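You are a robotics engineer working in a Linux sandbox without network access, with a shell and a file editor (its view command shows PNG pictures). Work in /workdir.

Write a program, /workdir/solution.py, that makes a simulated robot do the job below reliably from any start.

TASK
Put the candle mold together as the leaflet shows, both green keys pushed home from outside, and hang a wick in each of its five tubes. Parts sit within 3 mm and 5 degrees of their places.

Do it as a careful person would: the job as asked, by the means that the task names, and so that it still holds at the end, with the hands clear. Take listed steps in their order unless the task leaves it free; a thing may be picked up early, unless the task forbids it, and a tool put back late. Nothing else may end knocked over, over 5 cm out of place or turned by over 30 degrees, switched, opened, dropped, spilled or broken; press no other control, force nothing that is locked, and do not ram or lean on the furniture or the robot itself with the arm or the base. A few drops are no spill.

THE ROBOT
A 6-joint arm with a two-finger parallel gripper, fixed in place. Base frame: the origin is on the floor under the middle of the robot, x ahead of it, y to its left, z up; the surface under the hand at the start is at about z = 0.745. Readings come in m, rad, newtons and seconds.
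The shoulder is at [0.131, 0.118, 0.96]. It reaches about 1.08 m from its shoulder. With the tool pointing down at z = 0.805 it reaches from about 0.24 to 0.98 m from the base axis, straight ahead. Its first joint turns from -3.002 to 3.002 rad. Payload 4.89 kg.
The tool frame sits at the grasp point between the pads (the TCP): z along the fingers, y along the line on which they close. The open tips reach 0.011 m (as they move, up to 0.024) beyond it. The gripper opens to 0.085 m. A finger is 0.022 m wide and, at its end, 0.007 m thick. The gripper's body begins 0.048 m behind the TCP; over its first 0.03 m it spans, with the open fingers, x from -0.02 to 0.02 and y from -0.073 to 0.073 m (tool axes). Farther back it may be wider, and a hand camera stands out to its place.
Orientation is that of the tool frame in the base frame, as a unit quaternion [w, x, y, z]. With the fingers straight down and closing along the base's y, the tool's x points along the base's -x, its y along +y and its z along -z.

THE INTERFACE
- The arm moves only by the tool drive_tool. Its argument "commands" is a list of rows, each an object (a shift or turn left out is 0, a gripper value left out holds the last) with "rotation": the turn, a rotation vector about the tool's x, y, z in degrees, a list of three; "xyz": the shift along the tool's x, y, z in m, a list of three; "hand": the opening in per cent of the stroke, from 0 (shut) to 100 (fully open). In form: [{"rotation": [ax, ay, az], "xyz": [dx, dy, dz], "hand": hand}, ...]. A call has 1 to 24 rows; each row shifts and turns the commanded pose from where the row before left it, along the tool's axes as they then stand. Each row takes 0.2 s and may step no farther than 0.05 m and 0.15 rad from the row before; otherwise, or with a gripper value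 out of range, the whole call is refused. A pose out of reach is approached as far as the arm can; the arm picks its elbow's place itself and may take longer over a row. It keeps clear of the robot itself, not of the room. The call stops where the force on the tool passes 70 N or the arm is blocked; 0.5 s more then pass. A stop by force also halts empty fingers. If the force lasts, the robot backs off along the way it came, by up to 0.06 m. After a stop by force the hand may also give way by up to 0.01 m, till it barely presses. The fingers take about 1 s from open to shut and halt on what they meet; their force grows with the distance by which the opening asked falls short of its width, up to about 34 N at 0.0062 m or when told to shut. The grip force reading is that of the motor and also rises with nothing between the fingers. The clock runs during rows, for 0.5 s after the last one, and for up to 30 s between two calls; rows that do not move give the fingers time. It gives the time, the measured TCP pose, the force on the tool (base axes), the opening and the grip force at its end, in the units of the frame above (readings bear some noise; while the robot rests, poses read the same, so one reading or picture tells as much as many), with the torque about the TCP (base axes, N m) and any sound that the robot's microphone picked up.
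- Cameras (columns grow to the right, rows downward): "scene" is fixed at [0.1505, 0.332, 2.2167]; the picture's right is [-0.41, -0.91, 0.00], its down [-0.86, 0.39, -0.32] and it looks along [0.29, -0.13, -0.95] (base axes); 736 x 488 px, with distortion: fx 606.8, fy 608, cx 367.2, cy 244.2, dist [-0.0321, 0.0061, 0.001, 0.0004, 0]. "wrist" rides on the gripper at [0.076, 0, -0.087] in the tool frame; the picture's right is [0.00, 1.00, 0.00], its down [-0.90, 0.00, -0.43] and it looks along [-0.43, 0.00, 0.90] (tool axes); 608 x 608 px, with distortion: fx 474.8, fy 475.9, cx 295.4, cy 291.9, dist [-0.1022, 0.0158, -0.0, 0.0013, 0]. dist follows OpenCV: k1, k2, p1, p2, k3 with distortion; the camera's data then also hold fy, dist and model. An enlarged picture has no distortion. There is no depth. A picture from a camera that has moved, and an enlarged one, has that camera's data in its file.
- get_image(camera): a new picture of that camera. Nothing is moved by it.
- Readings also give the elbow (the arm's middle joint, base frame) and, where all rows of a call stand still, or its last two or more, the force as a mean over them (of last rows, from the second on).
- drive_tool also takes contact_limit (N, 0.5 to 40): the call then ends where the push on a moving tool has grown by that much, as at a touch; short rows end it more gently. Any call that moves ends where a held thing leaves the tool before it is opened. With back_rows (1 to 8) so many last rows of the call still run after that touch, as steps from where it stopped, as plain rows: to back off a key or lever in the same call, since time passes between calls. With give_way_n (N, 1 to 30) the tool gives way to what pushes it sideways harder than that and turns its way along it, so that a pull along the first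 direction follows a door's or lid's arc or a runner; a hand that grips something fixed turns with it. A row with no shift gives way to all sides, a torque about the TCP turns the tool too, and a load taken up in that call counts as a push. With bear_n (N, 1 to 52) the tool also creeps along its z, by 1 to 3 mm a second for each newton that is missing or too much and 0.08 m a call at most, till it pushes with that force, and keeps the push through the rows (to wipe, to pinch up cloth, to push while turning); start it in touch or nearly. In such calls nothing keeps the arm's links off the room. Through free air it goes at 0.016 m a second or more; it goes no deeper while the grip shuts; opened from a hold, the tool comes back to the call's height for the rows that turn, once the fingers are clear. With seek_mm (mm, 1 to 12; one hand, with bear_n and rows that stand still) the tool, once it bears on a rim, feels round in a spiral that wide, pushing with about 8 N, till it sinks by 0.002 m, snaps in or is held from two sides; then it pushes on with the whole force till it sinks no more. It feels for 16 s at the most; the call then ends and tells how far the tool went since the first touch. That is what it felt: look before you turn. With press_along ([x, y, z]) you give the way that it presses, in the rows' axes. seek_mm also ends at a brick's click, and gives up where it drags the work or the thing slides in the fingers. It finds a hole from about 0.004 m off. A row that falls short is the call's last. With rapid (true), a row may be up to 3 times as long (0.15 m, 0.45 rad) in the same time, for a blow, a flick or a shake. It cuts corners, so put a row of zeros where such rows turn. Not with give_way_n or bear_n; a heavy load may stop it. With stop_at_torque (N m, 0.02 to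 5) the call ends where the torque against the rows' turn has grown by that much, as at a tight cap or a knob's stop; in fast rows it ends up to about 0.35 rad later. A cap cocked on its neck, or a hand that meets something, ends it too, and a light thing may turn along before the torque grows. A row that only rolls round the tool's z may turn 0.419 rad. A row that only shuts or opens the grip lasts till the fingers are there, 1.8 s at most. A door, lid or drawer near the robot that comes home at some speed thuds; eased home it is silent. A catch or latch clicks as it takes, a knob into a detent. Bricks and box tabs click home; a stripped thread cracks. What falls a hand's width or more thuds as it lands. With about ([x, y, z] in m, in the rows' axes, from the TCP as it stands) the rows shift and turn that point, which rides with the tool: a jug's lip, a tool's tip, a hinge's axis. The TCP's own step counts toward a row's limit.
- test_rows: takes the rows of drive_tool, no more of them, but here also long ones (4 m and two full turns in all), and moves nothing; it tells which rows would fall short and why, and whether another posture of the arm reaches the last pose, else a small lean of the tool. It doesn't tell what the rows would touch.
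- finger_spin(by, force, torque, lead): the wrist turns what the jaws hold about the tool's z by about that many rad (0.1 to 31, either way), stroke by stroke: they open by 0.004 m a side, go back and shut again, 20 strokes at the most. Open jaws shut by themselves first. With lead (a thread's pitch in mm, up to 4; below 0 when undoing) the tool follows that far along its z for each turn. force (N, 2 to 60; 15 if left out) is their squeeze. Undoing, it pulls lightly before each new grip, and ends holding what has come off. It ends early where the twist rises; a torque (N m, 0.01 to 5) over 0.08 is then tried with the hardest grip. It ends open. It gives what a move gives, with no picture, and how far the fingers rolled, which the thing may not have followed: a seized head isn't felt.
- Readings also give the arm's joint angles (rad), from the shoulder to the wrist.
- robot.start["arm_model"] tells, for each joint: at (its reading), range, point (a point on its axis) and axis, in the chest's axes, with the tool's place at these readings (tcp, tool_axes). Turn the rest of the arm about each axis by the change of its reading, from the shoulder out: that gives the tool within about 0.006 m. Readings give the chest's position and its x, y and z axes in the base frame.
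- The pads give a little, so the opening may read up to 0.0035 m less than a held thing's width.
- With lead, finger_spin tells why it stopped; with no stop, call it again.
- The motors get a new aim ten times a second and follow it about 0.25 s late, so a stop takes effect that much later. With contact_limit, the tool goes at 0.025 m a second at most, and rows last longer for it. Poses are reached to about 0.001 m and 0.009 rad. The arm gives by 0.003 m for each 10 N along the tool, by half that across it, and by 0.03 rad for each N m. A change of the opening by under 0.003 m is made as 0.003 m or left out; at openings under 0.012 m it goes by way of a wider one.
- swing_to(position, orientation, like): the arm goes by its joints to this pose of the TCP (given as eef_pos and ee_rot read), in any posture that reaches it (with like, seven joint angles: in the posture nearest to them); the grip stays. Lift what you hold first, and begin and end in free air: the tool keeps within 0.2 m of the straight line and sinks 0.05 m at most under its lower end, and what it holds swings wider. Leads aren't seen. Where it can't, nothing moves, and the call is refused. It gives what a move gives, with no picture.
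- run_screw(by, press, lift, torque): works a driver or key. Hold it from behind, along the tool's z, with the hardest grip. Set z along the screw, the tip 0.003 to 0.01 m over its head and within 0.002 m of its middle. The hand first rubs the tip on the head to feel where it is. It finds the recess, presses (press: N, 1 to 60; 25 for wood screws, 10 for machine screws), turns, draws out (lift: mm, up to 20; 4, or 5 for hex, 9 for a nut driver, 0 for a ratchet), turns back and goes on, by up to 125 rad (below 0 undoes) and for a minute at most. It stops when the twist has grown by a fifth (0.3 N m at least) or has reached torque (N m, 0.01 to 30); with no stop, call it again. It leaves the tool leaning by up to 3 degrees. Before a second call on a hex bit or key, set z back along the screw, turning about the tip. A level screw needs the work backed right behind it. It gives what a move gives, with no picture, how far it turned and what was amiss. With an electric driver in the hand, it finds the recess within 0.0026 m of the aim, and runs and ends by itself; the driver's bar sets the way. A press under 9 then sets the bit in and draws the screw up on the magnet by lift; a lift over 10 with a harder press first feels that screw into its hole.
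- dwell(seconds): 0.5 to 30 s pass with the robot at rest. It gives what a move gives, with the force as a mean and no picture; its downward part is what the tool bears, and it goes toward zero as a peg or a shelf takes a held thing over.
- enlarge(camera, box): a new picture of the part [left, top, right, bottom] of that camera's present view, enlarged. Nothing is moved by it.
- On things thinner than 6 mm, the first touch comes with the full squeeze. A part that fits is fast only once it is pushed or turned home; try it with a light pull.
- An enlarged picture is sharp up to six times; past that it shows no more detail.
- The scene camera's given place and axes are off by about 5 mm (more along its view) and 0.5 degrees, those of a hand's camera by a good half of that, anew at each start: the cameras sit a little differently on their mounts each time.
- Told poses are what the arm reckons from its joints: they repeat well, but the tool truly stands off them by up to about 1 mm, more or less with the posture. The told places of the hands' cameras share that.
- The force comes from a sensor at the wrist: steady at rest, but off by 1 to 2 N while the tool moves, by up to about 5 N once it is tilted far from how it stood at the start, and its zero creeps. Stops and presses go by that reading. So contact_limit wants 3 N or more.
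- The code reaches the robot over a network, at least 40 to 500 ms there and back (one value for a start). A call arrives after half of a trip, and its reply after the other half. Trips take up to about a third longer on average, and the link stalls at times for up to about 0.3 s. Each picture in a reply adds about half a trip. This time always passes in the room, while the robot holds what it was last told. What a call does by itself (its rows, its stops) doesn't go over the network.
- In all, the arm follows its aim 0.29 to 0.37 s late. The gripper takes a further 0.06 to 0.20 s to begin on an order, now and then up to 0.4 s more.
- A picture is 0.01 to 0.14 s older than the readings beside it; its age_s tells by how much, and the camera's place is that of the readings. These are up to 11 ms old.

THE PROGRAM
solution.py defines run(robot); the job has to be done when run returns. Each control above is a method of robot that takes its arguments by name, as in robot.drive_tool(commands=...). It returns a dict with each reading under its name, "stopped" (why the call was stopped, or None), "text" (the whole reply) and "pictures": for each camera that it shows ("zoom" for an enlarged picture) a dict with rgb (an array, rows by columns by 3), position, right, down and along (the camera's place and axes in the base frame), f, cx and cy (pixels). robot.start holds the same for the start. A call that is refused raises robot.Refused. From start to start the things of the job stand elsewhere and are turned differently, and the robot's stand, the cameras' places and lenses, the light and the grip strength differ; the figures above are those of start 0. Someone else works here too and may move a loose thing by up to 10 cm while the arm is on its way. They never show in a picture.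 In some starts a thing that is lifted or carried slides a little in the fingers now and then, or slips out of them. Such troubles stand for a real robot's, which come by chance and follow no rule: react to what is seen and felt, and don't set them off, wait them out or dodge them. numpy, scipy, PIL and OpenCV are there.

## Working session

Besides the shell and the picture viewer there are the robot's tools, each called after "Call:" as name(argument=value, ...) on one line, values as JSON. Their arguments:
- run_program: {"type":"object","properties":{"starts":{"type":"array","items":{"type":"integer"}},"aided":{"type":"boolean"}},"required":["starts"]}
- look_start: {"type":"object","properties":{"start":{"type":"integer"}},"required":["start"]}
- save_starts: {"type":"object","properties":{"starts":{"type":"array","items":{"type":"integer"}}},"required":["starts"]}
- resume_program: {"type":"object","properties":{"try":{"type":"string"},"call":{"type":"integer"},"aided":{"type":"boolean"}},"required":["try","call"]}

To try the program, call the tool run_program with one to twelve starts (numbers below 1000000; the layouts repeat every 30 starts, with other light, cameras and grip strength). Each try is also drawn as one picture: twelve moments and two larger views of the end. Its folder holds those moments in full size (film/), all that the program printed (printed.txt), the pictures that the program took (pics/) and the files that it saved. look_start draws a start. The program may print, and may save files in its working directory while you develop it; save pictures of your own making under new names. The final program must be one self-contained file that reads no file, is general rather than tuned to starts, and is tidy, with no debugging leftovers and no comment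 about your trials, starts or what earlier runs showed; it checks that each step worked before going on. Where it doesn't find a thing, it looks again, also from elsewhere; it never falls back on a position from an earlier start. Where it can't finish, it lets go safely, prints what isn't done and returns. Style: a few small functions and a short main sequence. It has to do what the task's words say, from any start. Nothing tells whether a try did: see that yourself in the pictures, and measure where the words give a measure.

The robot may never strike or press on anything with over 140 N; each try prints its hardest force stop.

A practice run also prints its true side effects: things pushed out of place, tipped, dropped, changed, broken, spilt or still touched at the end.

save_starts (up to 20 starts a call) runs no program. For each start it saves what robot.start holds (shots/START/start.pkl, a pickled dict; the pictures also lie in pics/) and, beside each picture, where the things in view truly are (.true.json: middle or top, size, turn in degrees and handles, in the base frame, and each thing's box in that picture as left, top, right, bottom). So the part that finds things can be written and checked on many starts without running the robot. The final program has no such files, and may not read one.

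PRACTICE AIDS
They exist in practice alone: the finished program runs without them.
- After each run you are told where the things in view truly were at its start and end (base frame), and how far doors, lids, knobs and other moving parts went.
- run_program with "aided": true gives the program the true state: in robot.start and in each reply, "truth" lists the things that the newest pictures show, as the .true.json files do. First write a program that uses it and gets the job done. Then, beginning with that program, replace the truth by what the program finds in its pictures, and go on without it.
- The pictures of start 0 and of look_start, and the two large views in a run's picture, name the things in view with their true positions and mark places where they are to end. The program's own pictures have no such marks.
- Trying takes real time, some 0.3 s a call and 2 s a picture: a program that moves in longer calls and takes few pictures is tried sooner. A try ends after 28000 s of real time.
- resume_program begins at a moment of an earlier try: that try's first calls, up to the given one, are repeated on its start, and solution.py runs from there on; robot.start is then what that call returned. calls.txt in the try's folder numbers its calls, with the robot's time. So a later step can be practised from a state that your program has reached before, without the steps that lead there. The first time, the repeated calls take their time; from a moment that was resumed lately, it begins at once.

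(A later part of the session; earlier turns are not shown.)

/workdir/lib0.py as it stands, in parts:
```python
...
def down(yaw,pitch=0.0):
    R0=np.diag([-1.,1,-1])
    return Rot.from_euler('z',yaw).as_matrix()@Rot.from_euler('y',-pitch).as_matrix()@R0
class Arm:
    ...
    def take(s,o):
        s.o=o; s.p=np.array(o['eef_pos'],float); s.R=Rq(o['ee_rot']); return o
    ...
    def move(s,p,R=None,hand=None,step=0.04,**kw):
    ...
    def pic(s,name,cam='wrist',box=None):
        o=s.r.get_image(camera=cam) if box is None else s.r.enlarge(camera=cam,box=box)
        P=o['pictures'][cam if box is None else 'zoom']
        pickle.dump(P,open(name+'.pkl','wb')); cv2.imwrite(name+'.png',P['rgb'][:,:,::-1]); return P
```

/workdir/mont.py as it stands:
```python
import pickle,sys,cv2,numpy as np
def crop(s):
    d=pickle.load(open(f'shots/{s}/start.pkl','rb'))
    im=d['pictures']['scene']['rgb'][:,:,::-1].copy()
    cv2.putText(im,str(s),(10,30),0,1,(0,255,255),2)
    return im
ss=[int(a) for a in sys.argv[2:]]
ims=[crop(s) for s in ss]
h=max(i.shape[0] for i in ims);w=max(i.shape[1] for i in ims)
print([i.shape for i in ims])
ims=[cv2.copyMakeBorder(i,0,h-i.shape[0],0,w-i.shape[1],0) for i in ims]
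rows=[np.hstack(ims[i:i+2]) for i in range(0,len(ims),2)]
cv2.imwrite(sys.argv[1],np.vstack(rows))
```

View /workdir/v/a.png

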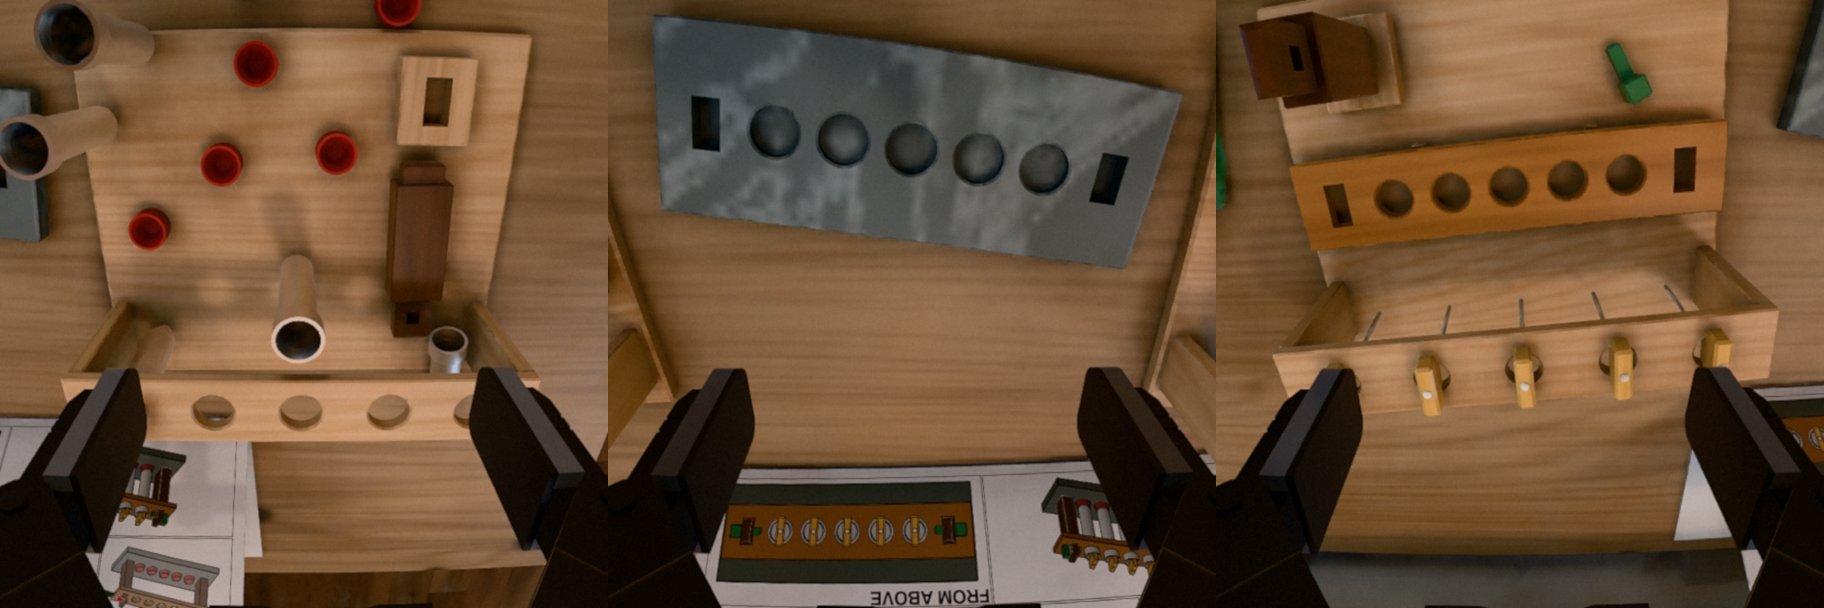

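```bash
cd /workdir; cat lib0.py > solution.py; cat >> solution.py <<'E'
def proj(P,X):
    d=np.array(X)-P['position']; x=d@P['right']/(d@P['along']); y=d@P['down']/(d@P['along'])
    k=P.get('dist',np.zeros(5)); r2=x*x+y*y; s=1+k[0]*r2+k[1]*r2*r2
    return np.array([P['cx']+P['f']*x*s,P['cy']+P['f']*y*s])
def zoom(a,name,X,half):
    P=a.pic(name+'_w'); u,v=proj(P,X)
    u=np.clip(u,half,608-half);v=np.clip(v,half,608-half)
    return a.pic(name,'wrist',[int(u-half),int(v-half),int(u+half),int(v+half)])
def run(robot):
    a=Arm(robot)
    a.move([0.66,0.1,1.0],down(0,np.radians(42)))
    a.pic('leaf')
    a.pic('leafA','wrist',[120,120,340,340])
    a.pic('leafB','wrist',[300,120,520,340])
    a.move([0.66,0.2,1.0],down(0,np.radians(42)))
    a.pic('leafw2')
    a.pic('leafC','wrist',[120,120,340,340])
    a.pic('leafD','wrist',[300,120,520,340])
    a.move([0.66,0.2,0.96],down(0,np.radians(32)))
    a.pic('leafw3')
    a.pic('leafE','wrist',[200,100,420,320])
    a.move([0.55,-0.2,0.98],down(0))
    a.move([0.55,-0.15,0.88],down(0))
    zoom(a,'key',[0.585,-0.13,0.76],60)
    a.move([0.48,-0.2,0.88],down(0,np.radians(35)))
    a.pic('side_r')
    zoom(a,'key2',[0.585,-0.13,0.76],60)
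    zoom(a,'wick',[0.723,-0.147,0.82],110)
    zoom(a,'post',[0.585,-0.3,0.82],150)
    a.move([0.45,0.0,1.0],down(0))
    a.move([0.45,0.42,1.0],down(0))
    a.move([0.45,0.42,0.88],down(0,np.radians(35)))
    a.pic('side_l')
    zoom(a,'tube',[0.667,0.418,0.81],120)
    zoom(a,'cup',[0.54,0.394,0.765],60)
E
```

```text
(no output)
```

Call:
run_program(starts=[0])

```text
start 0: the program ran to its end; ended at 28 s after 31 calls; force stops 0; side effects: none; picture: runs/004_start0/film.png
truly, at the start (base frame, m): soapstone mold base middle [0.583, 0.112, 0.754], turned 82.0 degrees; rubber tip cup middle [0.591, 0.442, 0.765], turned -157.0 degrees; tin candle tube middle [0.769, 0.534, 0.765], turned 127.0 degrees; waxed wick middle [0.718, -0.098, 0.82], turned 6.0 degrees; rubber tip cup middle [0.506, 0.476, 0.753], turned -94.0 degrees; tin candle tube middle [0.528, 0.326, 0.81], turned -81.0 degrees; waxed wick middle [0.723, -0.147, 0.82], turned 6.0 degrees; rubber tip cup middle [0.598, 0.371, 0.765], turned 88.0 degrees; tin candle tube middle [0.572, 0.299, 0.81], turned 89.0 degrees; waxed wick middle [0.728, -0.197, 0.82], turned 6.0 degrees; rubber tip cup middle [0.54, 0.394, 0.765], turned -19.0 degrees; tin candle tube middle [0.667, 0.418, 0.81], turned -152.0 degrees; waxed wick middle [0.733, -0.247, 0.82], turned 6.0 degrees; rubber tip cup middle [0.64, 0.32, 0.765], turned -90.0 degrees; tin candle tube middle [0.72, 0.32, 0.814], turned -90.0 degrees; waxed wick middle [0.738, -0.297, 0.82], turned 6.0 degrees
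truly, at the end (base frame, m): soapstone mold base middle [0.583, 0.112, 0.754], turned 82.0 degrees; rubber tip cup middle [0.591, 0.442, 0.765], turned -157.0 degrees; tin candle tube middle [0.769, 0.534, 0.765], turned 127.0 degrees; waxed wick middle [0.718, -0.098, 0.82], turned 6.0 degrees; rubber tip cup middle [0.506, 0.476, 0.753], turned -94.0 degrees; tin candle tube middle [0.528, 0.326, 0.81], turned -81.0 degrees; waxed wick middle [0.723, -0.147, 0.82], turned 6.0 degrees; rubber tip cup middle [0.598, 0.371, 0.765], turned 88.0 degrees; tin candle tube middle [0.572, 0.299, 0.81], turned 89.0 degrees; waxed wick middle [0.728, -0.197, 0.82], turned 6.0 degrees; rubber tip cup middle [0.54, 0.394, 0.765], turned -19.0 degrees; tin candle tube middle [0.667, 0.418, 0.81], turned -152.0 degrees; waxed wick middle [0.733, -0.247, 0.82], turned 6.0 degrees; rubber tip cup middle [0.64, 0.32, 0.765], turned -90.0 degrees; tin candle tube middle [0.72, 0.32, 0.814], turned -90.0 degrees; waxed wick middle [0.738, -0.297, 0.82], turned 6.0 degrees
```

```bash
cd /workdir/runs/004_start0; python3 -c "
import cv2,numpy as np,pickle
r=lambda n:cv2.imread(n+'.png')
cv2.imwrite('../../v/a.png',np.vstack([np.hstack([r(n)[::-1,::-1] for n in ['leafB','leafA']]),np.hstack([r(n)[::-1,::-1] for n in ['leafC','leafE']])]))
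cv2.imwrite('../../v/b.png',np.vstack([np.hstack([r(n)[::-1,::-1] for n in ['key','key2','wick']]),np.hstack([r(n)[::-1,::-1] for n in ['post','tube','cup']])]))
"
```

```text
(no output)
```

View /workdir/v/a.png

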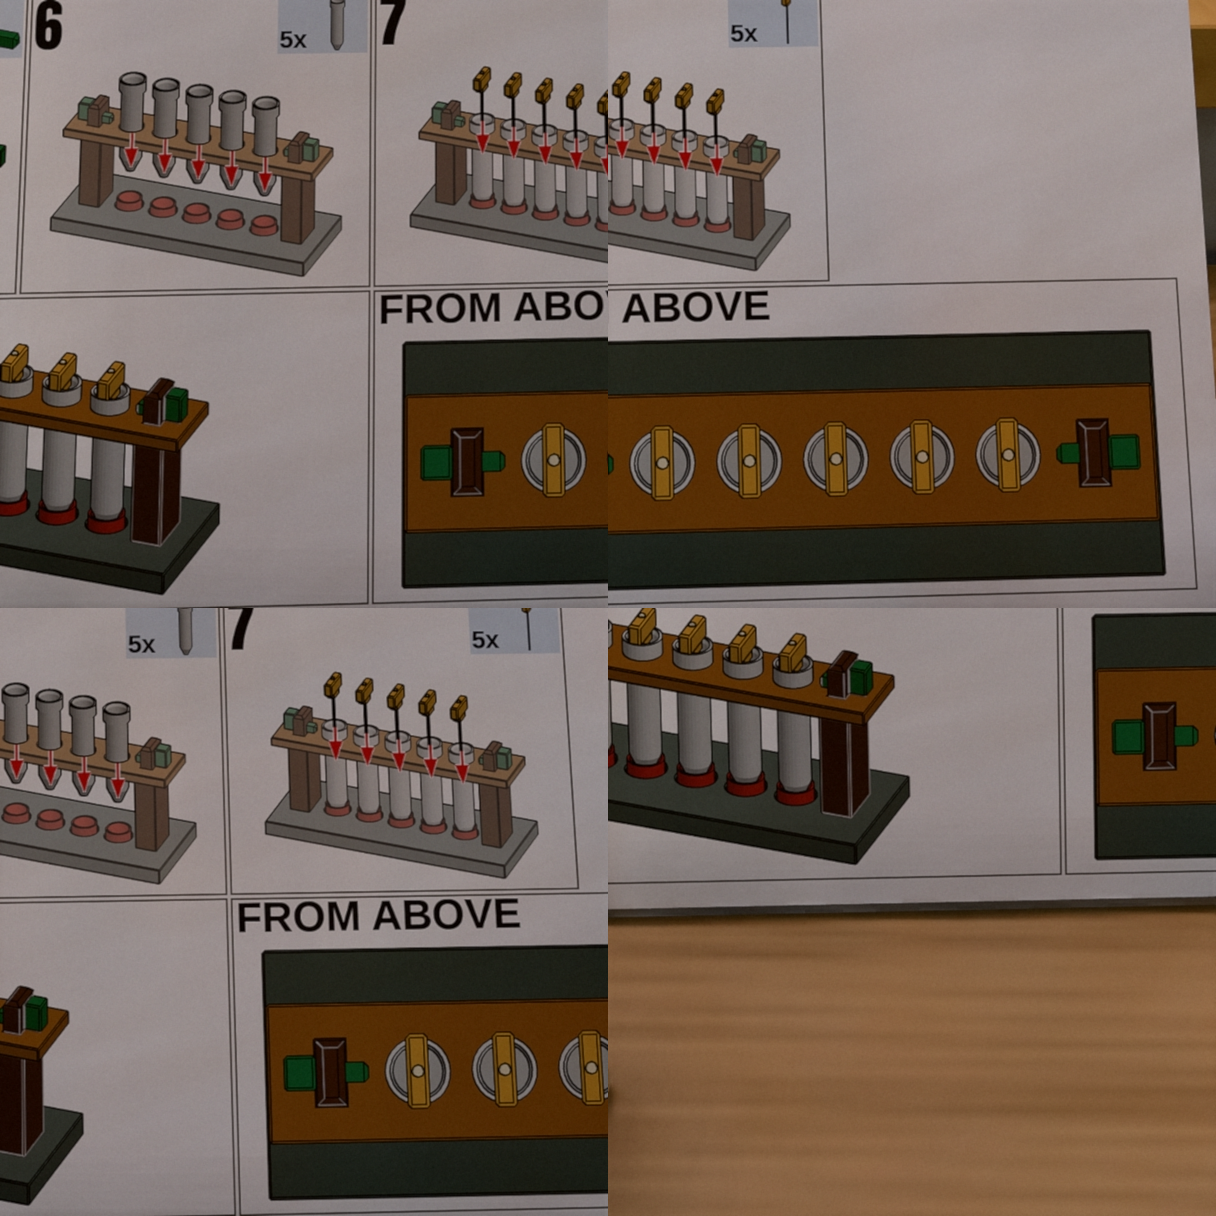

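View /workdir/v/b.png

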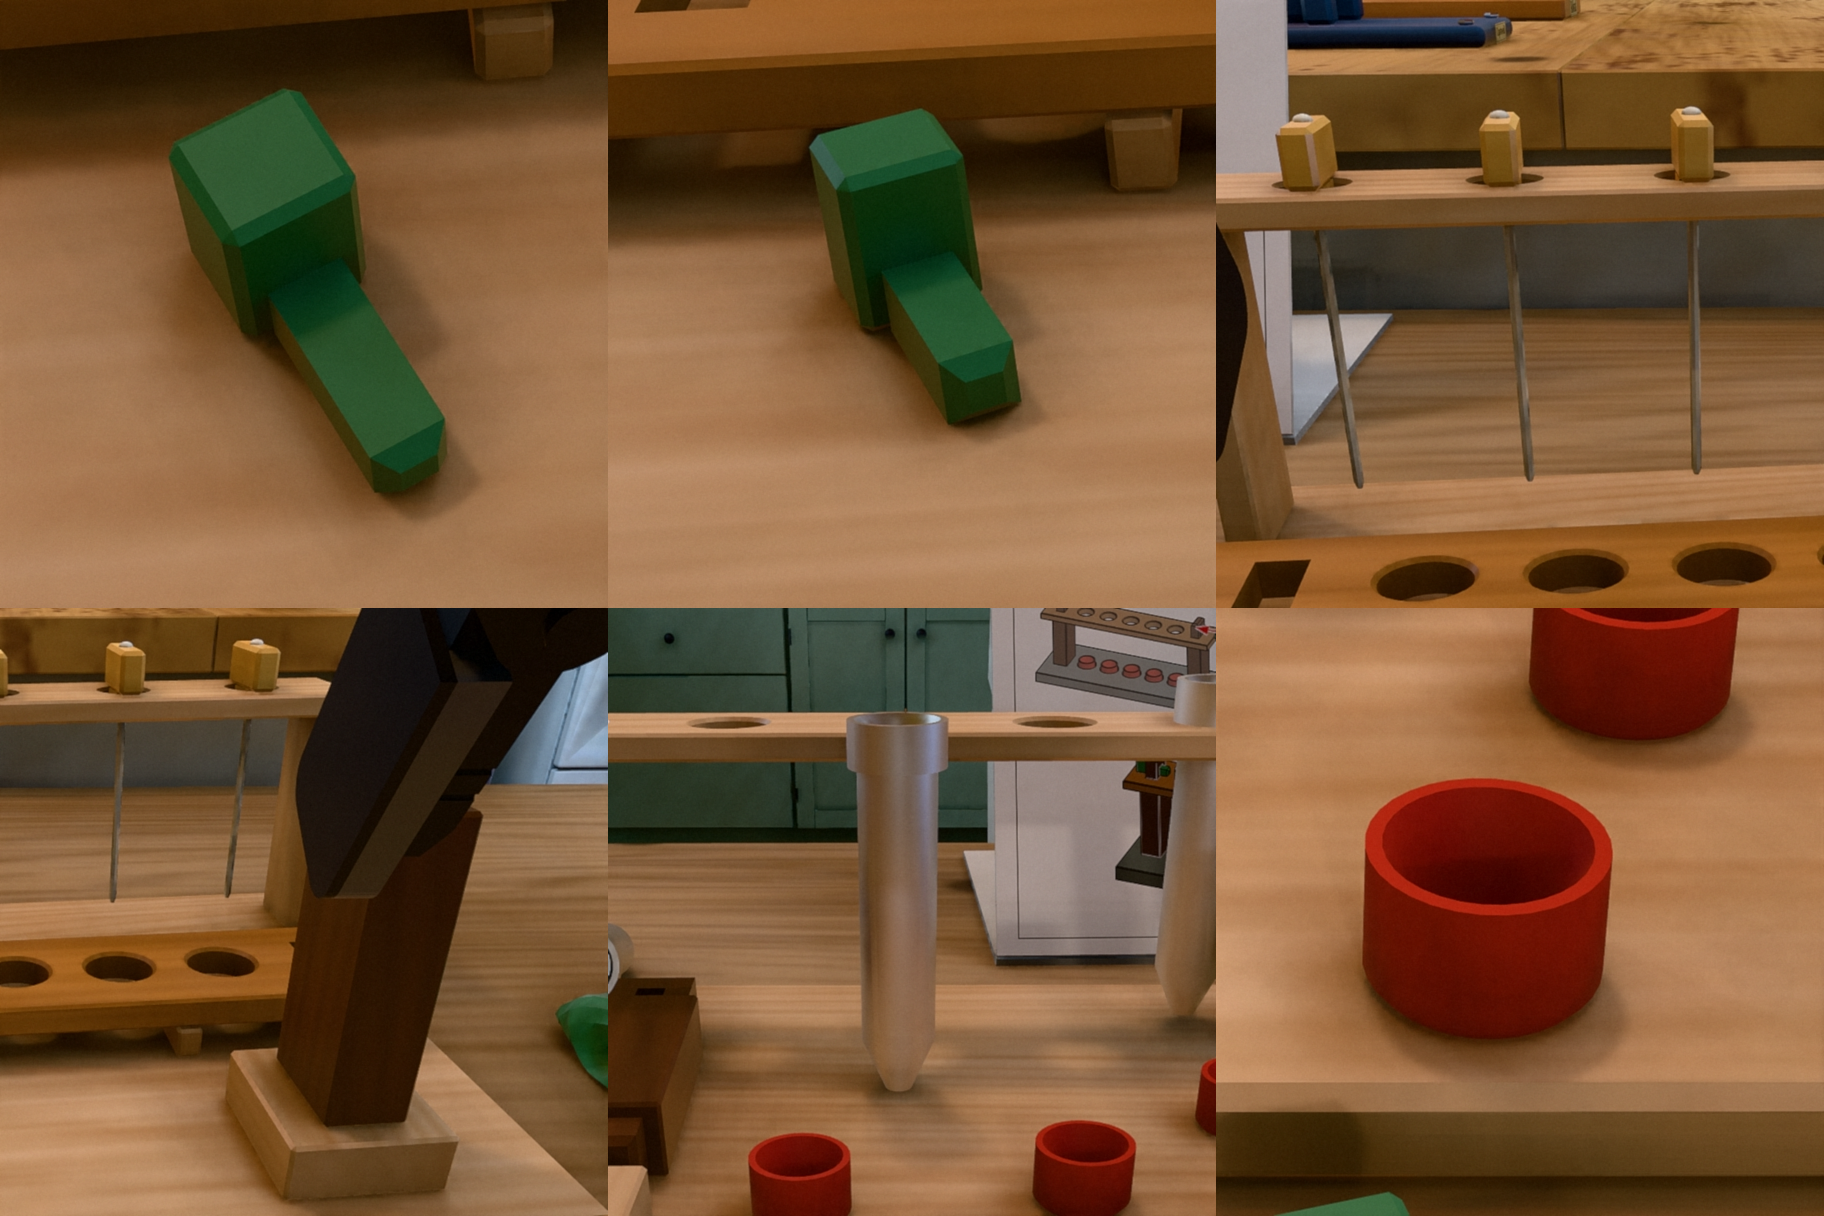

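```bash
cd /workdir; cat > tr.py <<'E'
import json,pickle,numpy as np
for s in range(30):
    t=json.load(open(f'shots/{s}/pics/000_scene.true.json'))['things']
    d=pickle.load(open(f'shots/{s}/start.pkl','rb'))
    b=[x for x in t if 'base' in x['name']][0]
    w=[x for x in t if 'wick' in x['name']]
    odd=[(x['name'].split()[-1],x['centre'],x['tilt']) for x in t if x['tilt']>1]
    r=max(np.hypot(*x['centre'][:2]) for x in t)
    print(s,len(t),'base',b['centre'],b['yaw'],'wick',w[2]['centre'],w[2]['yaw'],'rmax %.2f'%r,'cam',np.round(d['pictures']['scene']['position'],2),odd)
E
python3 tr.py; python3 mont.py v/m2.png 5 8 9 11 20 27
```

```text
0 16 base [0.583, 0.112, 0.754] 82.0 wick [0.728, -0.197, 0.82] 6.0 rmax 0.94 cam [0.15 0.33 2.22] [('tube', [0.769, 0.534, 0.765], 75)]
1 16 base [0.691, 0.008, 0.754] -13.0 wick [0.82, -0.3, 0.82] 0.0 rmax 0.91 cam [ 0.24 -0.39  2.16] []
2 16 base [0.589, 0.091, 0.754] -27.0 wick [0.723, -0.221, 0.82] -3.0 rmax 0.89 cam [ 0.3  -0.14  1.84] [('cup', [0.509, 0.361, 0.758], 39), ('tube', [0.695, 0.354, 0.769], 89)]
3 16 base [0.589, 0.099, 0.754] 8.0 wick [0.715, -0.151, 0.82] 0.0 rmax 0.92 cam [0.37 0.23 1.83] []
4 16 base [0.609, 0.114, 0.754] -18.0 wick [0.724, -0.234, 0.82] 18.0 rmax 0.86 cam [ 0.21 -0.14  1.82] [('cup', [0.505, 0.378, 0.757], 90)]
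5 16 base [0.448, 0.589, 0.754] 53.0 wick [0.743, 0.445, 0.82] 40.0 rmax 0.92 cam [0.38 0.2  1.81] []
6 16 base [0.645, 0.082, 0.754] 157.0 wick [0.719, -0.192, 0.82] 6.0 rmax 0.86 cam [0.31 0.22 1.88] []
7 16 base [0.647, 0.075, 0.754] -24.0 wick [0.717, -0.213, 0.82] -2.0 rmax 0.82 cam [0.17 0.26 2.2 ] []
8 16 base [0.488, 0.49, 0.754] 85.0 wick [0.789, 0.377, 0.82] 46.0 rmax 0.91 cam [0.3  0.26 1.84] [('cup', [0.167, 0.686, 0.757], 90)]
9 16 base [0.535, 0.518, 0.754] 57.0 wick [0.757, 0.398, 0.82] 51.0 rmax 0.90 cam [0.46 0.21 1.81] []
10 16 base [0.684, 0.137, 0.754] 138.0 wick [0.778, -0.155, 0.82] 5.0 rmax 0.91 cam [ 0.18 -0.01  2.18] []
11 16 base [0.579, -0.169, 0.754] 169.0 wick [0.712, -0.466, 0.82] 13.0 rmax 0.93 cam [ 0.22 -0.08  2.17] [('tube', [0.722, 0.219, 0.814], 2), ('cup', [0.505, 0.102, 0.757], 90)]
12 16 base [0.614, -0.138, 0.754] -6.0 wick [0.715, -0.468, 0.82] 7.0 rmax 0.92 cam [ 0.15 -0.48  2.11] [('tube', [0.694, 0.06, 0.769], 89), ('cup', [0.51, 0.039, 0.758], 43)]
13 16 base [0.65, -0.184, 0.754] -4.0 wick [0.724, -0.42, 0.82] -2.0 rmax 0.89 cam [ 0.36 -0.09  1.87] [('tube', [0.696, 0.295, 0.769], 89)]
14 16 base [0.699, 0.139, 0.754] 30.0 wick [0.769, -0.213, 0.82] -4.0 rmax 0.90 cam [0.43 0.04 1.86] []
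15 16 base [0.627, 0.069, 0.754] 150.0 wick [0.725, -0.273, 0.82] -10.0 rmax 0.86 cam [0.2  0.12 2.2 ] []
16 16 base [0.602, 0.095, 0.754] -25.0 wick [0.726, -0.218, 0.82] 2.0 rmax 0.82 cam [0.21 0.17 2.22] []
17 16 base [0.587, 0.102, 0.754] 36.0 wick [0.718, -0.178, 0.82] 4.0 rmax 0.86 cam [0.37 0.21 1.86] []
18 16 base [0.669, 0.066, 0.754] -78.0 wick [0.783, -0.266, 0.82] -7.0 rmax 0.90 cam [ 0.3  -0.18  1.8 ] []
19 16 base [0.717, 0.006, 0.754] -25.0 wick [0.814, -0.311, 0.82] -3.0 rmax 0.91 cam [0.43 0.08 1.88] []
20 16 base [0.696, 0.152, 0.754] -41.0 wick [0.851, -0.16, 0.82] -6.0 rmax 1.00 cam [0.36 0.34 1.82] []
21 16 base [0.62, 0.007, 0.754] -22.0 wick [0.717, -0.295, 0.82] 2.0 rmax 0.83 cam [0.32 0.12 1.88] []
22 16 base [0.725, -0.014, 0.754] 15.0 wick [0.815, -0.27, 0.82] 5.0 rmax 0.90 cam [0.49 0.74 1.52] []
23 16 base [0.668, 0.072, 0.754] -27.0 wick [0.774, -0.199, 0.82] 3.0 rmax 0.88 cam [0.25 0.15 2.15] []
24 16 base [0.687, 0.106, 0.754] 107.0 wick [0.77, -0.2, 0.82] 0.0 rmax 0.93 cam [0.29 0.31 1.81] []
25 16 base [0.653, 0.099, 0.754] -135.0 wick [0.728, -0.227, 0.82] -6.0 rmax 0.83 cam [0.15 0.49 1.67] [('tube', [0.465, 0.472, 0.757], 89), ('tube', [0.693, 0.422, 0.769], 89)]
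26 16 base [0.643, -0.121, 0.754] -32.0 wick [0.727, -0.397, 0.82] 0.0 rmax 0.88 cam [ 0.23 -0.12  2.2 ] [('tube', [0.717, 0.272, 0.814], 2)]
27 16 base [0.438, 0.439, 0.754] 15.0 wick [0.79, 0.301, 0.82] 53.0 rmax 0.90 cam [-0.31  0.37  1.51] [('cup', [0.246, 0.542, 0.757], 90), ('cup', [0.283, 0.508, 0.759], 44)]
28 16 base [0.627, 0.066, 0.754] -112.0 wick [0.719, -0.241, 0.82] 1.0 rmax 0.86 cam [ 0.19 -0.27  2.11] [('tube', [0.699, 0.313, 0.769], 89)]
29 16 base [0.725, 0.147, 0.754] 41.0 wick [0.82, -0.15, 0.82] 0.0 rmax 0.97 cam [0.35 0.02 1.82] []
[(488, 736, 3), (488, 736, 3), (488, 736, 3), (488, 736, 3), (488, 736, 3), (488, 736, 3)]
```

```bash
cd /workdir; cat lib0.py > solution.py; cat >> solution.py <<'E'
CAM=np.array([0.076,0,-0.087])
def look(a,name,X,yaw,pitch,dist):
    R=down(yaw,np.radians(pitch))
    ang=np.radians(15)
    ray=R@np.array([-np.sin(ang),0,np.cos(ang)])
    C=np.array(X)-ray*dist
    p=C-R@CAM
    o=a.move(p,R)
    print(name,np.round(p,3),'err %.4f'%np.linalg.norm(a.p-p),o['stopped'])
    a.pic(name)
def run(robot):
    a=Arm(robot)
    T=robot.start['truth']
    if isinstance(T,dict): T=T.get('things',T)
    g=lambda n:np.array([t['centre'] for t in T if n in t['name']])
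    w=[t for t in T if 'wick' in t['name']]
    wy=np.radians(w[0]['yaw']); W=g('wick').mean(0)-0.11*np.array([np.cos(wy),np.sin(wy),0]); W[2]=0.76
    L=np.vstack([g('cup'),g('tube')]); L=(L.min(0)+L.max(0))/2; L[2]=0.76
    B=g('base')[0]
    d=L-W; yaw=np.arctan2(d[1],d[0])-np.pi/2
    a.move([a.p[0],a.p[1],1.1])
    look(a,'L',L,yaw,-8,0.44)
    look(a,'B',B,yaw,-8,0.42)
    look(a,'R',W,yaw,-8,0.42)
    a.move([0.3,-0.4,1.1],down(-0.9))
    a.pic('S','scene')
E
```

```text
(no output)
```

Call:
run_program(starts=[1,2,4], aided=true)

```text
start 1: the program ran to its end; ended at 13 s after 9 calls; force stops 0; side effects: none; picture: runs/005_start1/film.png
truly, at the start (base frame, m): soapstone mold base middle [0.691, 0.008, 0.754], turned -13.0 degrees; rubber tip cup middle [0.586, 0.351, 0.753], turned -153.0 degrees; tin candle tube middle [0.643, 0.195, 0.81], turned -101.0 degrees; waxed wick middle [0.82, -0.2, 0.82], turned 0.0 degrees; rubber tip cup middle [0.744, 0.4, 0.765], turned -14.0 degrees; tin candle tube middle [0.82, 0.37, 0.814], turned -90.0 degrees; waxed wick middle [0.82, -0.25, 0.82], turned 0.0 degrees; rubber tip cup middle [0.576, 0.418, 0.753], turned -164.0 degrees; tin candle tube middle [0.82, 0.32, 0.814], turned -90.0 degrees; waxed wick middle [0.82, -0.3, 0.82], turned 0.0 degrees; rubber tip cup middle [0.673, 0.354, 0.765], turned 55.0 degrees; tin candle tube middle [0.755, 0.192, 0.81], turned -155.0 degrees; waxed wick middle [0.82, -0.35, 0.82], turned 0.0 degrees; rubber tip cup middle [0.775, 0.316, 0.765], turned 54.0 degrees; tin candle tube middle [0.693, 0.222, 0.81], turned 116.0 degrees; waxed wick middle [0.82, -0.4, 0.82], turned 0.0 degrees
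truly, at the end (base frame, m): soapstone mold base middle [0.691, 0.008, 0.754], turned -13.0 degrees; rubber tip cup middle [0.586, 0.351, 0.753], turned -153.0 degrees; tin candle tube middle [0.643, 0.195, 0.81], turned -101.0 degrees; waxed wick middle [0.82, -0.2, 0.82], turned 0.0 degrees; rubber tip cup middle [0.744, 0.4, 0.765], turned -14.0 degrees; tin candle tube middle [0.82, 0.37, 0.814], turned -90.0 degrees; waxed wick middle [0.82, -0.25, 0.82], turned 0.0 degrees; rubber tip cup middle [0.576, 0.418, 0.753], turned -164.0 degrees; tin candle tube middle [0.82, 0.32, 0.814], turned -90.0 degrees; waxed wick middle [0.82, -0.3, 0.82], turned 0.0 degrees; rubber tip cup middle [0.673, 0.354, 0.765], turned 55.0 degrees; tin candle tube middle [0.755, 0.192, 0.81], turned -155.0 degrees; waxed wick middle [0.82, -0.35, 0.82], turned 0.0 degrees; rubber tip cup middle [0.775, 0.316, 0.765], turned 54.0 degrees; tin candle tube middle [0.693, 0.222, 0.81], turned 116.0 degrees; waxed wick middle [0.82, -0.4, 0.82], turned 0.0 degrees
L [0.708 0.305 1.1  ] err 0.0013 None
B [0.703 0.008 1.074] err 0.0010 None
R [ 0.722 -0.3    1.08 ] err 0.0021 None

start 2: the program ran to its end; ended at 12 s after 9 calls; force stops 0; side effects: none; picture: runs/005_start2/film.png
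truly, at the start (base frame, m): soapstone mold base middle [0.589, 0.091, 0.754], turned -27.0 degrees; rubber tip cup middle [0.64, 0.52, 0.765], turned -90.0 degrees; tin candle tube middle [0.72, 0.52, 0.814], turned -90.0 degrees; waxed wick middle [0.728, -0.121, 0.82], turned -3.0 degrees; rubber tip cup middle [0.472, 0.409, 0.753], turned 44.0 degrees; tin candle tube middle [0.672, 0.382, 0.81], turned -138.0 degrees; waxed wick middle [0.725, -0.171, 0.82], turned -3.0 degrees; rubber tip cup middle [0.626, 0.444, 0.765], turned -63.0 degrees; tin candle tube middle [0.72, 0.42, 0.814], turned -90.0 degrees; waxed wick middle [0.723, -0.221, 0.82], turned -3.0 degrees; rubber tip cup middle [0.509, 0.361, 0.758], turned -52.0 degrees; tin candle tube middle [0.583, 0.29, 0.81], turned -74.0 degrees; waxed wick middle [0.721, -0.271, 0.82], turned -3.0 degrees; rubber tip cup middle [0.64, 0.32, 0.765], turned -90.0 degrees; tin candle tube middle [0.695, 0.354, 0.769], turned 78.0 degrees; waxed wick middle [0.718, -0.321, 0.82], turned -3.0 degrees
truly, at the end (base frame, m): soapstone mold base middle [0.589, 0.091, 0.754], turned -27.0 degrees; rubber tip cup middle [0.64, 0.52, 0.765], turned -90.0 degrees; tin candle tube middle [0.72, 0.52, 0.814], turned -90.0 degrees; waxed wick middle [0.728, -0.121, 0.82], turned -3.0 degrees; rubber tip cup middle [0.472, 0.409, 0.753], turned 44.0 degrees; tin candle tube middle [0.672, 0.382, 0.81], turned -138.0 degrees; waxed wick middle [0.725, -0.171, 0.82], turned -3.0 degrees; rubber tip cup middle [0.626, 0.444, 0.765], turned -63.0 degrees; tin candle tube middle [0.72, 0.42, 0.814], turned -90.0 degrees; waxed wick middle [0.723, -0.221, 0.82], turned -3.0 degrees; rubber tip cup middle [0.509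, 0.361, 0.758], turned -52.0 degrees; tin candle tube middle [0.583, 0.29, 0.81], turned -74.0 degrees; waxed wick middle [0.721, -0.271, 0.82], turned -3.0 degrees; rubber tip cup middle [0.64, 0.32, 0.765], turned -90.0 degrees; tin candle tube middle [0.695, 0.354, 0.769], turned 78.0 degrees; waxed wick middle [0.718, -0.321, 0.82], turned -3.0 degrees
L [0.606 0.405 1.1  ] err 0.0009 None
B [0.601 0.091 1.074] err 0.0003 None
R [ 0.625 -0.215  1.08 ] err 0.0002 None

start 4: the program ran to its end; ended at 14 s after 9 calls; force stops 0; side effects: none; picture: runs/005_start4/film.png
truly, at the start (base frame, m): soapstone mold base middle [0.609, 0.114, 0.754], turned -18.0 degrees; rubber tip cup middle [0.64, 0.47, 0.765], turned -90.0 degrees; tin candle tube middle [0.72, 0.47, 0.814], turned -90.0 degrees; waxed wick middle [0.692, -0.139, 0.82], turned 18.0 degrees; rubber tip cup middle [0.505, 0.378, 0.757], turned 88.0 degrees; tin candle tube middle [0.68, 0.422, 0.81], turned -86.0 degrees; waxed wick middle [0.708, -0.186, 0.82], turned 18.0 degrees; rubber tip cup middle [0.64, 0.37, 0.765], turned -90.0 degrees; tin candle tube middle [0.72, 0.37, 0.814], turned -90.0 degrees; waxed wick middle [0.724, -0.234, 0.82], turned 18.0 degrees; rubber tip cup middle [0.484, 0.443, 0.753], turned 102.0 degrees; tin candle tube middle [0.72, 0.32, 0.814], turned -90.0 degrees; waxed wick middle [0.739, -0.281, 0.82], turned 18.0 degrees; rubber tip cup middle [0.613, 0.249, 0.765], turned -169.0 degrees; tin candle tube middle [0.665, 0.319, 0.81], turned -101.0 degrees; waxed wick middle [0.755, -0.329, 0.82], turned 18.0 degrees
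truly, at the end (base frame, m): soapstone mold base middle [0.609, 0.114, 0.754], turned -18.0 degrees; rubber tip cup middle [0.64, 0.47, 0.765], turned -90.0 degrees; tin candle tube middle [0.72, 0.47, 0.814], turned -90.0 degrees; waxed wick middle [0.692, -0.139, 0.82], turned 18.0 degrees; rubber tip cup middle [0.505, 0.378, 0.757], turned 88.0 degrees; tin candle tube middle [0.68, 0.422, 0.81], turned -86.0 degrees; waxed wick middle [0.708, -0.186, 0.82], turned 18.0 degrees; rubber tip cup middle [0.64, 0.37, 0.765], turned -90.0 degrees; tin candle tube middle [0.72, 0.37, 0.814], turned -90.0 degrees; waxed wick middle [0.724, -0.234, 0.82], turned 18.0 degrees; rubber tip cup middle [0.484, 0.443, 0.753], turned 102.0 degrees; tin candle tube middle [0.72, 0.32, 0.814], turned -90.0 degrees; waxed wick middle [0.739, -0.281, 0.82], turned 18.0 degrees; rubber tip cup middle [0.613, 0.249, 0.765], turned -169.0 degrees; tin candle tube middle [0.665, 0.319, 0.81], turned -101.0 degrees; waxed wick middle [0.755, -0.329, 0.82], turned 18.0 degrees
L [0.612 0.36  1.1  ] err 0.0009 None
B [0.621 0.114 1.074] err 0.0013 None
R [ 0.631 -0.267  1.08 ] err 0.0015 None
```

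```bash
cd /workdir; python3 -c "
import cv2,numpy as np,pickle
r=lambda s,n:cv2.imread(f'runs/005_start{s}/'+n+'.png')[::-1,::-1]
cv2.imwrite('v/a.png',np.vstack([np.hstack([r(s,n) for s in (1,2,4)]) for n in 'LR']))
"
```

```text
(no output)
```

View /workdir/v/a.png

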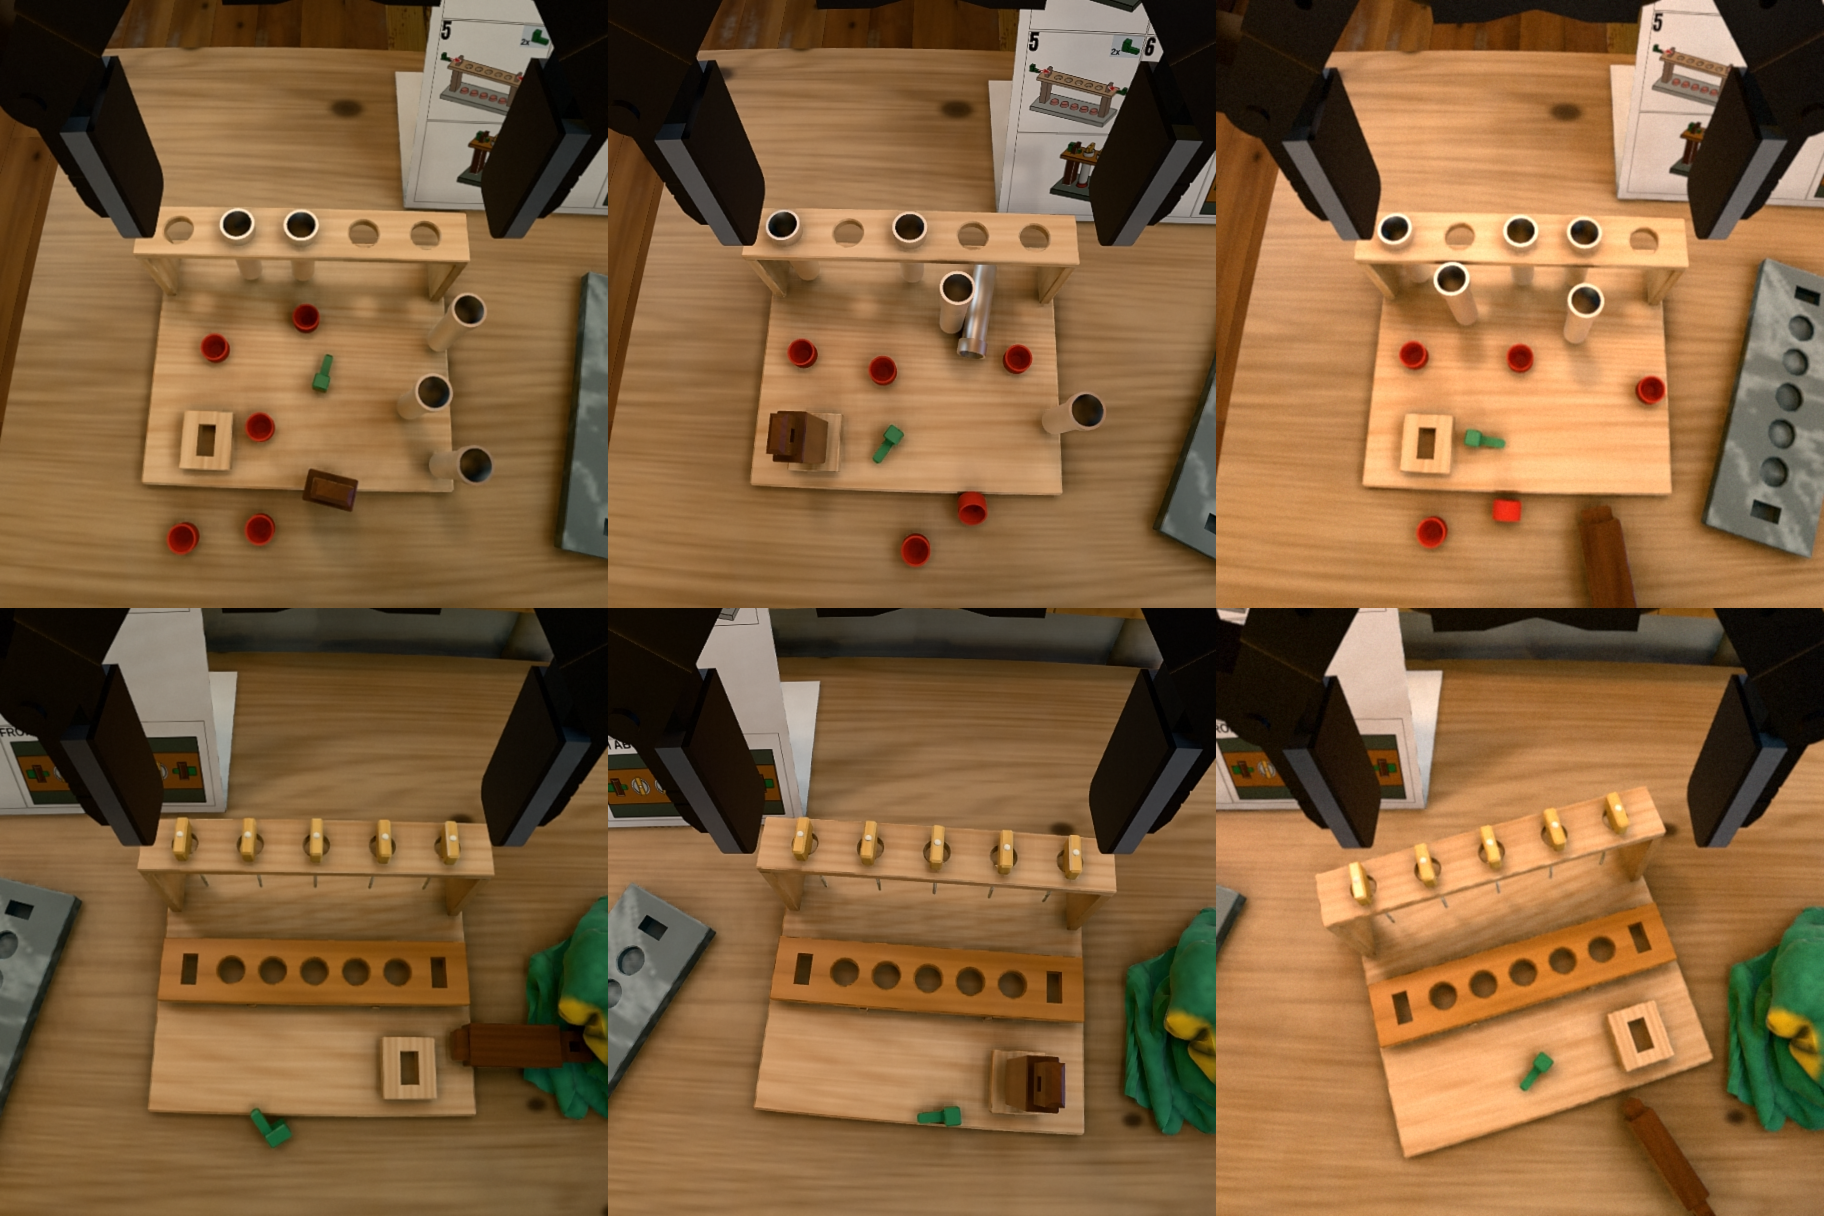

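```bash
cd /workdir
cat lib0.py > solution.py; cat >> solution.py <<'E'
CAM=np.array([0.076,0,-0.087])
def proj(P,X):
    d=np.array(X)-P['position']; x=d@P['right']/(d@P['along']); y=d@P['down']/(d@P['along'])
    k=P.get('dist',np.zeros(5)); r2=x*x+y*y; s=1+k[0]*r2+k[1]*r2*r2
    return np.array([P['cx']+P['f']*x*s,P['cy']+P['f']*y*s]), d@P['along']
def pic(a,name,cam='wrist',box=None):
    P=a.pic(name,cam,box); P=dict(P); P['eef']=a.p;P['R']=a.R;P['width']=a.o['width'];P['joints']=a.o['joint angles']
    pickle.dump(P,open(name+'.pkl','wb')); return P
def zoom(a,P,name,X,size,cam='wrist'):
    (u,v),z=proj(P,X); half=max(50,size/2*P['f']/z); h,w=P['rgb'].shape[:2]
    half=min(half,240)
    u=np.clip(u,half,w-half);v=np.clip(v,half,h-half)
    return pic(a,name,cam,[int(u-half),int(v-half),int(u+half),int(v+half)])
def look(a,name,X,yaw,pitch,dist):
    R=down(np.radians(yaw),np.radians(pitch))
    ang=np.radians(15)
    ray=R@np.array([-np.sin(ang),0,np.cos(ang)])
    p=np.array(X)-ray*dist-R@CAM
    rv=Rot.from_matrix(a.R.T@R).as_rotvec()
    o=a.move(p,R)
    a.take(a.r.dwell(seconds=0.5))
    return pic(a,name)
def run(robot):
    a=Arm(robot)
    B=[0.583,0.112,0.763]
    for i,(y,p,d) in enumerate([(0,-8,.33),(-80,-8,.33),(-80,20,.36),(0,25,.36),(80,20,.36),(80,-8,.33),(150,0,.33),(70,-20,.40),(0,-8,.28)]):
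        P=look(a,f'B{i}',B,y,p,d)
        if i in(0,3,4): 
            zoom(a,P,f'Bz{i}a',[0.572,0.025,0.763],0.09); zoom(a,P,f'Bz{i}b',[0.594,0.2,0.763],0.09)
    for i,(y,p,d) in enumerate([(0,-8,.38),(0,35,.40),(-70,25,.40),(70,25,.40)]):
        P=look(a,f'R{i}',[0.64,-0.21,0.78],y,p,d)
        zoom(a,P,f'Rz{i}key',[0.585,-0.13,0.765],0.06)
        zoom(a,P,f'Rz{i}post',[0.575,-0.285,0.82],0.16)
        zoom(a,P,f'Rz{i}wick',[0.723,-0.147,0.83],0.13)
        zoom(a,P,f'Rz{i}plate',[0.64,-0.12,0.78],0.11)
    a.move([0.55,0.1,1.08],down(0))
    for i,(y,p,d) in enumerate([(0,-8,.38),(0,35,.40),(-70,25,.40),(70,25,.40)]):
        P=look(a,f'L{i}',[0.63,0.43,0.78],y,p,d)
        zoom(a,P,f'Lz{i}cup',[0.591,0.442,0.765],0.05)
        zoom(a,P,f'Lz{i}post',[0.65,0.50,0.77],0.17)
        zoom(a,P,f'Lz{i}tube',[0.667,0.418,0.81],0.14)
    S=robot.start['pictures']['scene']
    a.move([0.45,0.1,1.1],down(0))
    a.move([0.62,0.1,1.15],down(0,np.radians(80)))
    for w in (100,50,25,0):
        a.move(a.p,hand=w); a.take(robot.dwell(seconds=1.5)); print(w,a.o['width'])
        zoom(a,S,f'G{w}',a.p-a.R[:,2]*0.06,0.25,'scene'); pic(a,f'Gw{w}')
    a.move(a.p,a.R@Rot.from_euler('z',np.pi/2).as_matrix(),hand=45); a.take(robot.dwell(seconds=1.5))
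    zoom(a,S,'Gside',a.p-a.R[:,2]*0.08,0.3,'scene')
E
```

```text
(no output)
```

Call:
run_program(starts=[0])

```text
start 0: the program ran to its end; ended at 128 s after 107 calls; force stops 0; side effects: none; picture: runs/006_start0/film.png
truly, at the start (base frame, m): soapstone mold base middle [0.583, 0.112, 0.754], turned 82.0 degrees; rubber tip cup middle [0.591, 0.442, 0.765], turned -157.0 degrees; tin candle tube middle [0.769, 0.534, 0.765], turned 127.0 degrees; waxed wick middle [0.718, -0.098, 0.82], turned 6.0 degrees; rubber tip cup middle [0.506, 0.476, 0.753], turned -94.0 degrees; tin candle tube middle [0.528, 0.326, 0.81], turned -81.0 degrees; waxed wick middle [0.723, -0.147, 0.82], turned 6.0 degrees; rubber tip cup middle [0.598, 0.371, 0.765], turned 88.0 degrees; tin candle tube middle [0.572, 0.299, 0.81], turned 89.0 degrees; waxed wick middle [0.728, -0.197, 0.82], turned 6.0 degrees; rubber tip cup middle [0.54, 0.394, 0.765], turned -19.0 degrees; tin candle tube middle [0.667, 0.418, 0.81], turned -152.0 degrees; waxed wick middle [0.733, -0.247, 0.82], turned 6.0 degrees; rubber tip cup middle [0.64, 0.32, 0.765], turned -90.0 degrees; tin candle tube middle [0.72, 0.32, 0.814], turned -90.0 degrees; waxed wick middle [0.738, -0.297, 0.82], turned 6.0 degrees
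truly, at the end (base frame, m): soapstone mold base middle [0.583, 0.112, 0.754], turned 82.0 degrees; rubber tip cup middle [0.591, 0.442, 0.765], turned -157.0 degrees; tin candle tube middle [0.769, 0.534, 0.765], turned 127.0 degrees; waxed wick middle [0.718, -0.098, 0.82], turned 6.0 degrees; rubber tip cup middle [0.506, 0.476, 0.753], turned -94.0 degrees; tin candle tube middle [0.528, 0.326, 0.81], turned -81.0 degrees; waxed wick middle [0.723, -0.147, 0.82], turned 6.0 degrees; rubber tip cup middle [0.598, 0.371, 0.765], turned 88.0 degrees; tin candle tube middle [0.572, 0.299, 0.81], turned 89.0 degrees; waxed wick middle [0.728, -0.197, 0.82], turned 6.0 degrees; rubber tip cup middle [0.54, 0.394, 0.765], turned -19.0 degrees; tin candle tube middle [0.667, 0.418, 0.81], turned -152.0 degrees; waxed wick middle [0.733, -0.247, 0.82], turned 6.0 degrees; rubber tip cup middle [0.64, 0.32, 0.765], turned -90.0 degrees; tin candle tube middle [0.72, 0.32, 0.814], turned -90.0 degrees; waxed wick middle [0.738, -0.297, 0.82], turned 6.0 degrees
100 0.0851
50 0.0429
25 0.0208
0 0.0
```

```bash
cd /workdir; cat > sheet.py <<'E'
import sys,cv2,numpy as np
# usage: sheet.py out cols size files...
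out,cols,size=sys.argv[1],int(sys.argv[2]),int(sys.argv[3])
ims=[]
for f in sys.argv[4:]:
    im=cv2.imread(f)
    k=size/max(im.shape[:2]); im=cv2.resize(im,None,fx=k,fy=k,interpolation=cv2.INTER_AREA)
    cv2.putText(im,f.split('/')[-2][-7:]+'/'+f.split('/')[-1][:-4],(3,13),0,0.45,(0,255,255),1)
    ims.append(im)
H=max(i.shape[0] for i in ims)
ims=[cv2.copyMakeBorder(i,0,H-i.shape[0],0,size-i.shape[1],0) for i in ims]
while len(ims)%cols: ims.append(ims[0]*0)
cv2.imwrite(out,np.vstack([np.hstack(ims[i:i+cols]) for i in range(0,len(ims),cols)]))
E
R=runs/006_start0; python3 sheet.py v/a.png 4 420 $R/G100.png $R/G50.png $R/G0.png $R/Gside.png $R/Rz1post.png $R/Rz2post.png $R/Lz0post.png $R/Lz3post.png $R/Bz3a.png $R/Rz1plate.png $R/Rz3wick.png $R/Rz3key.png
```

```text
(no output)
```

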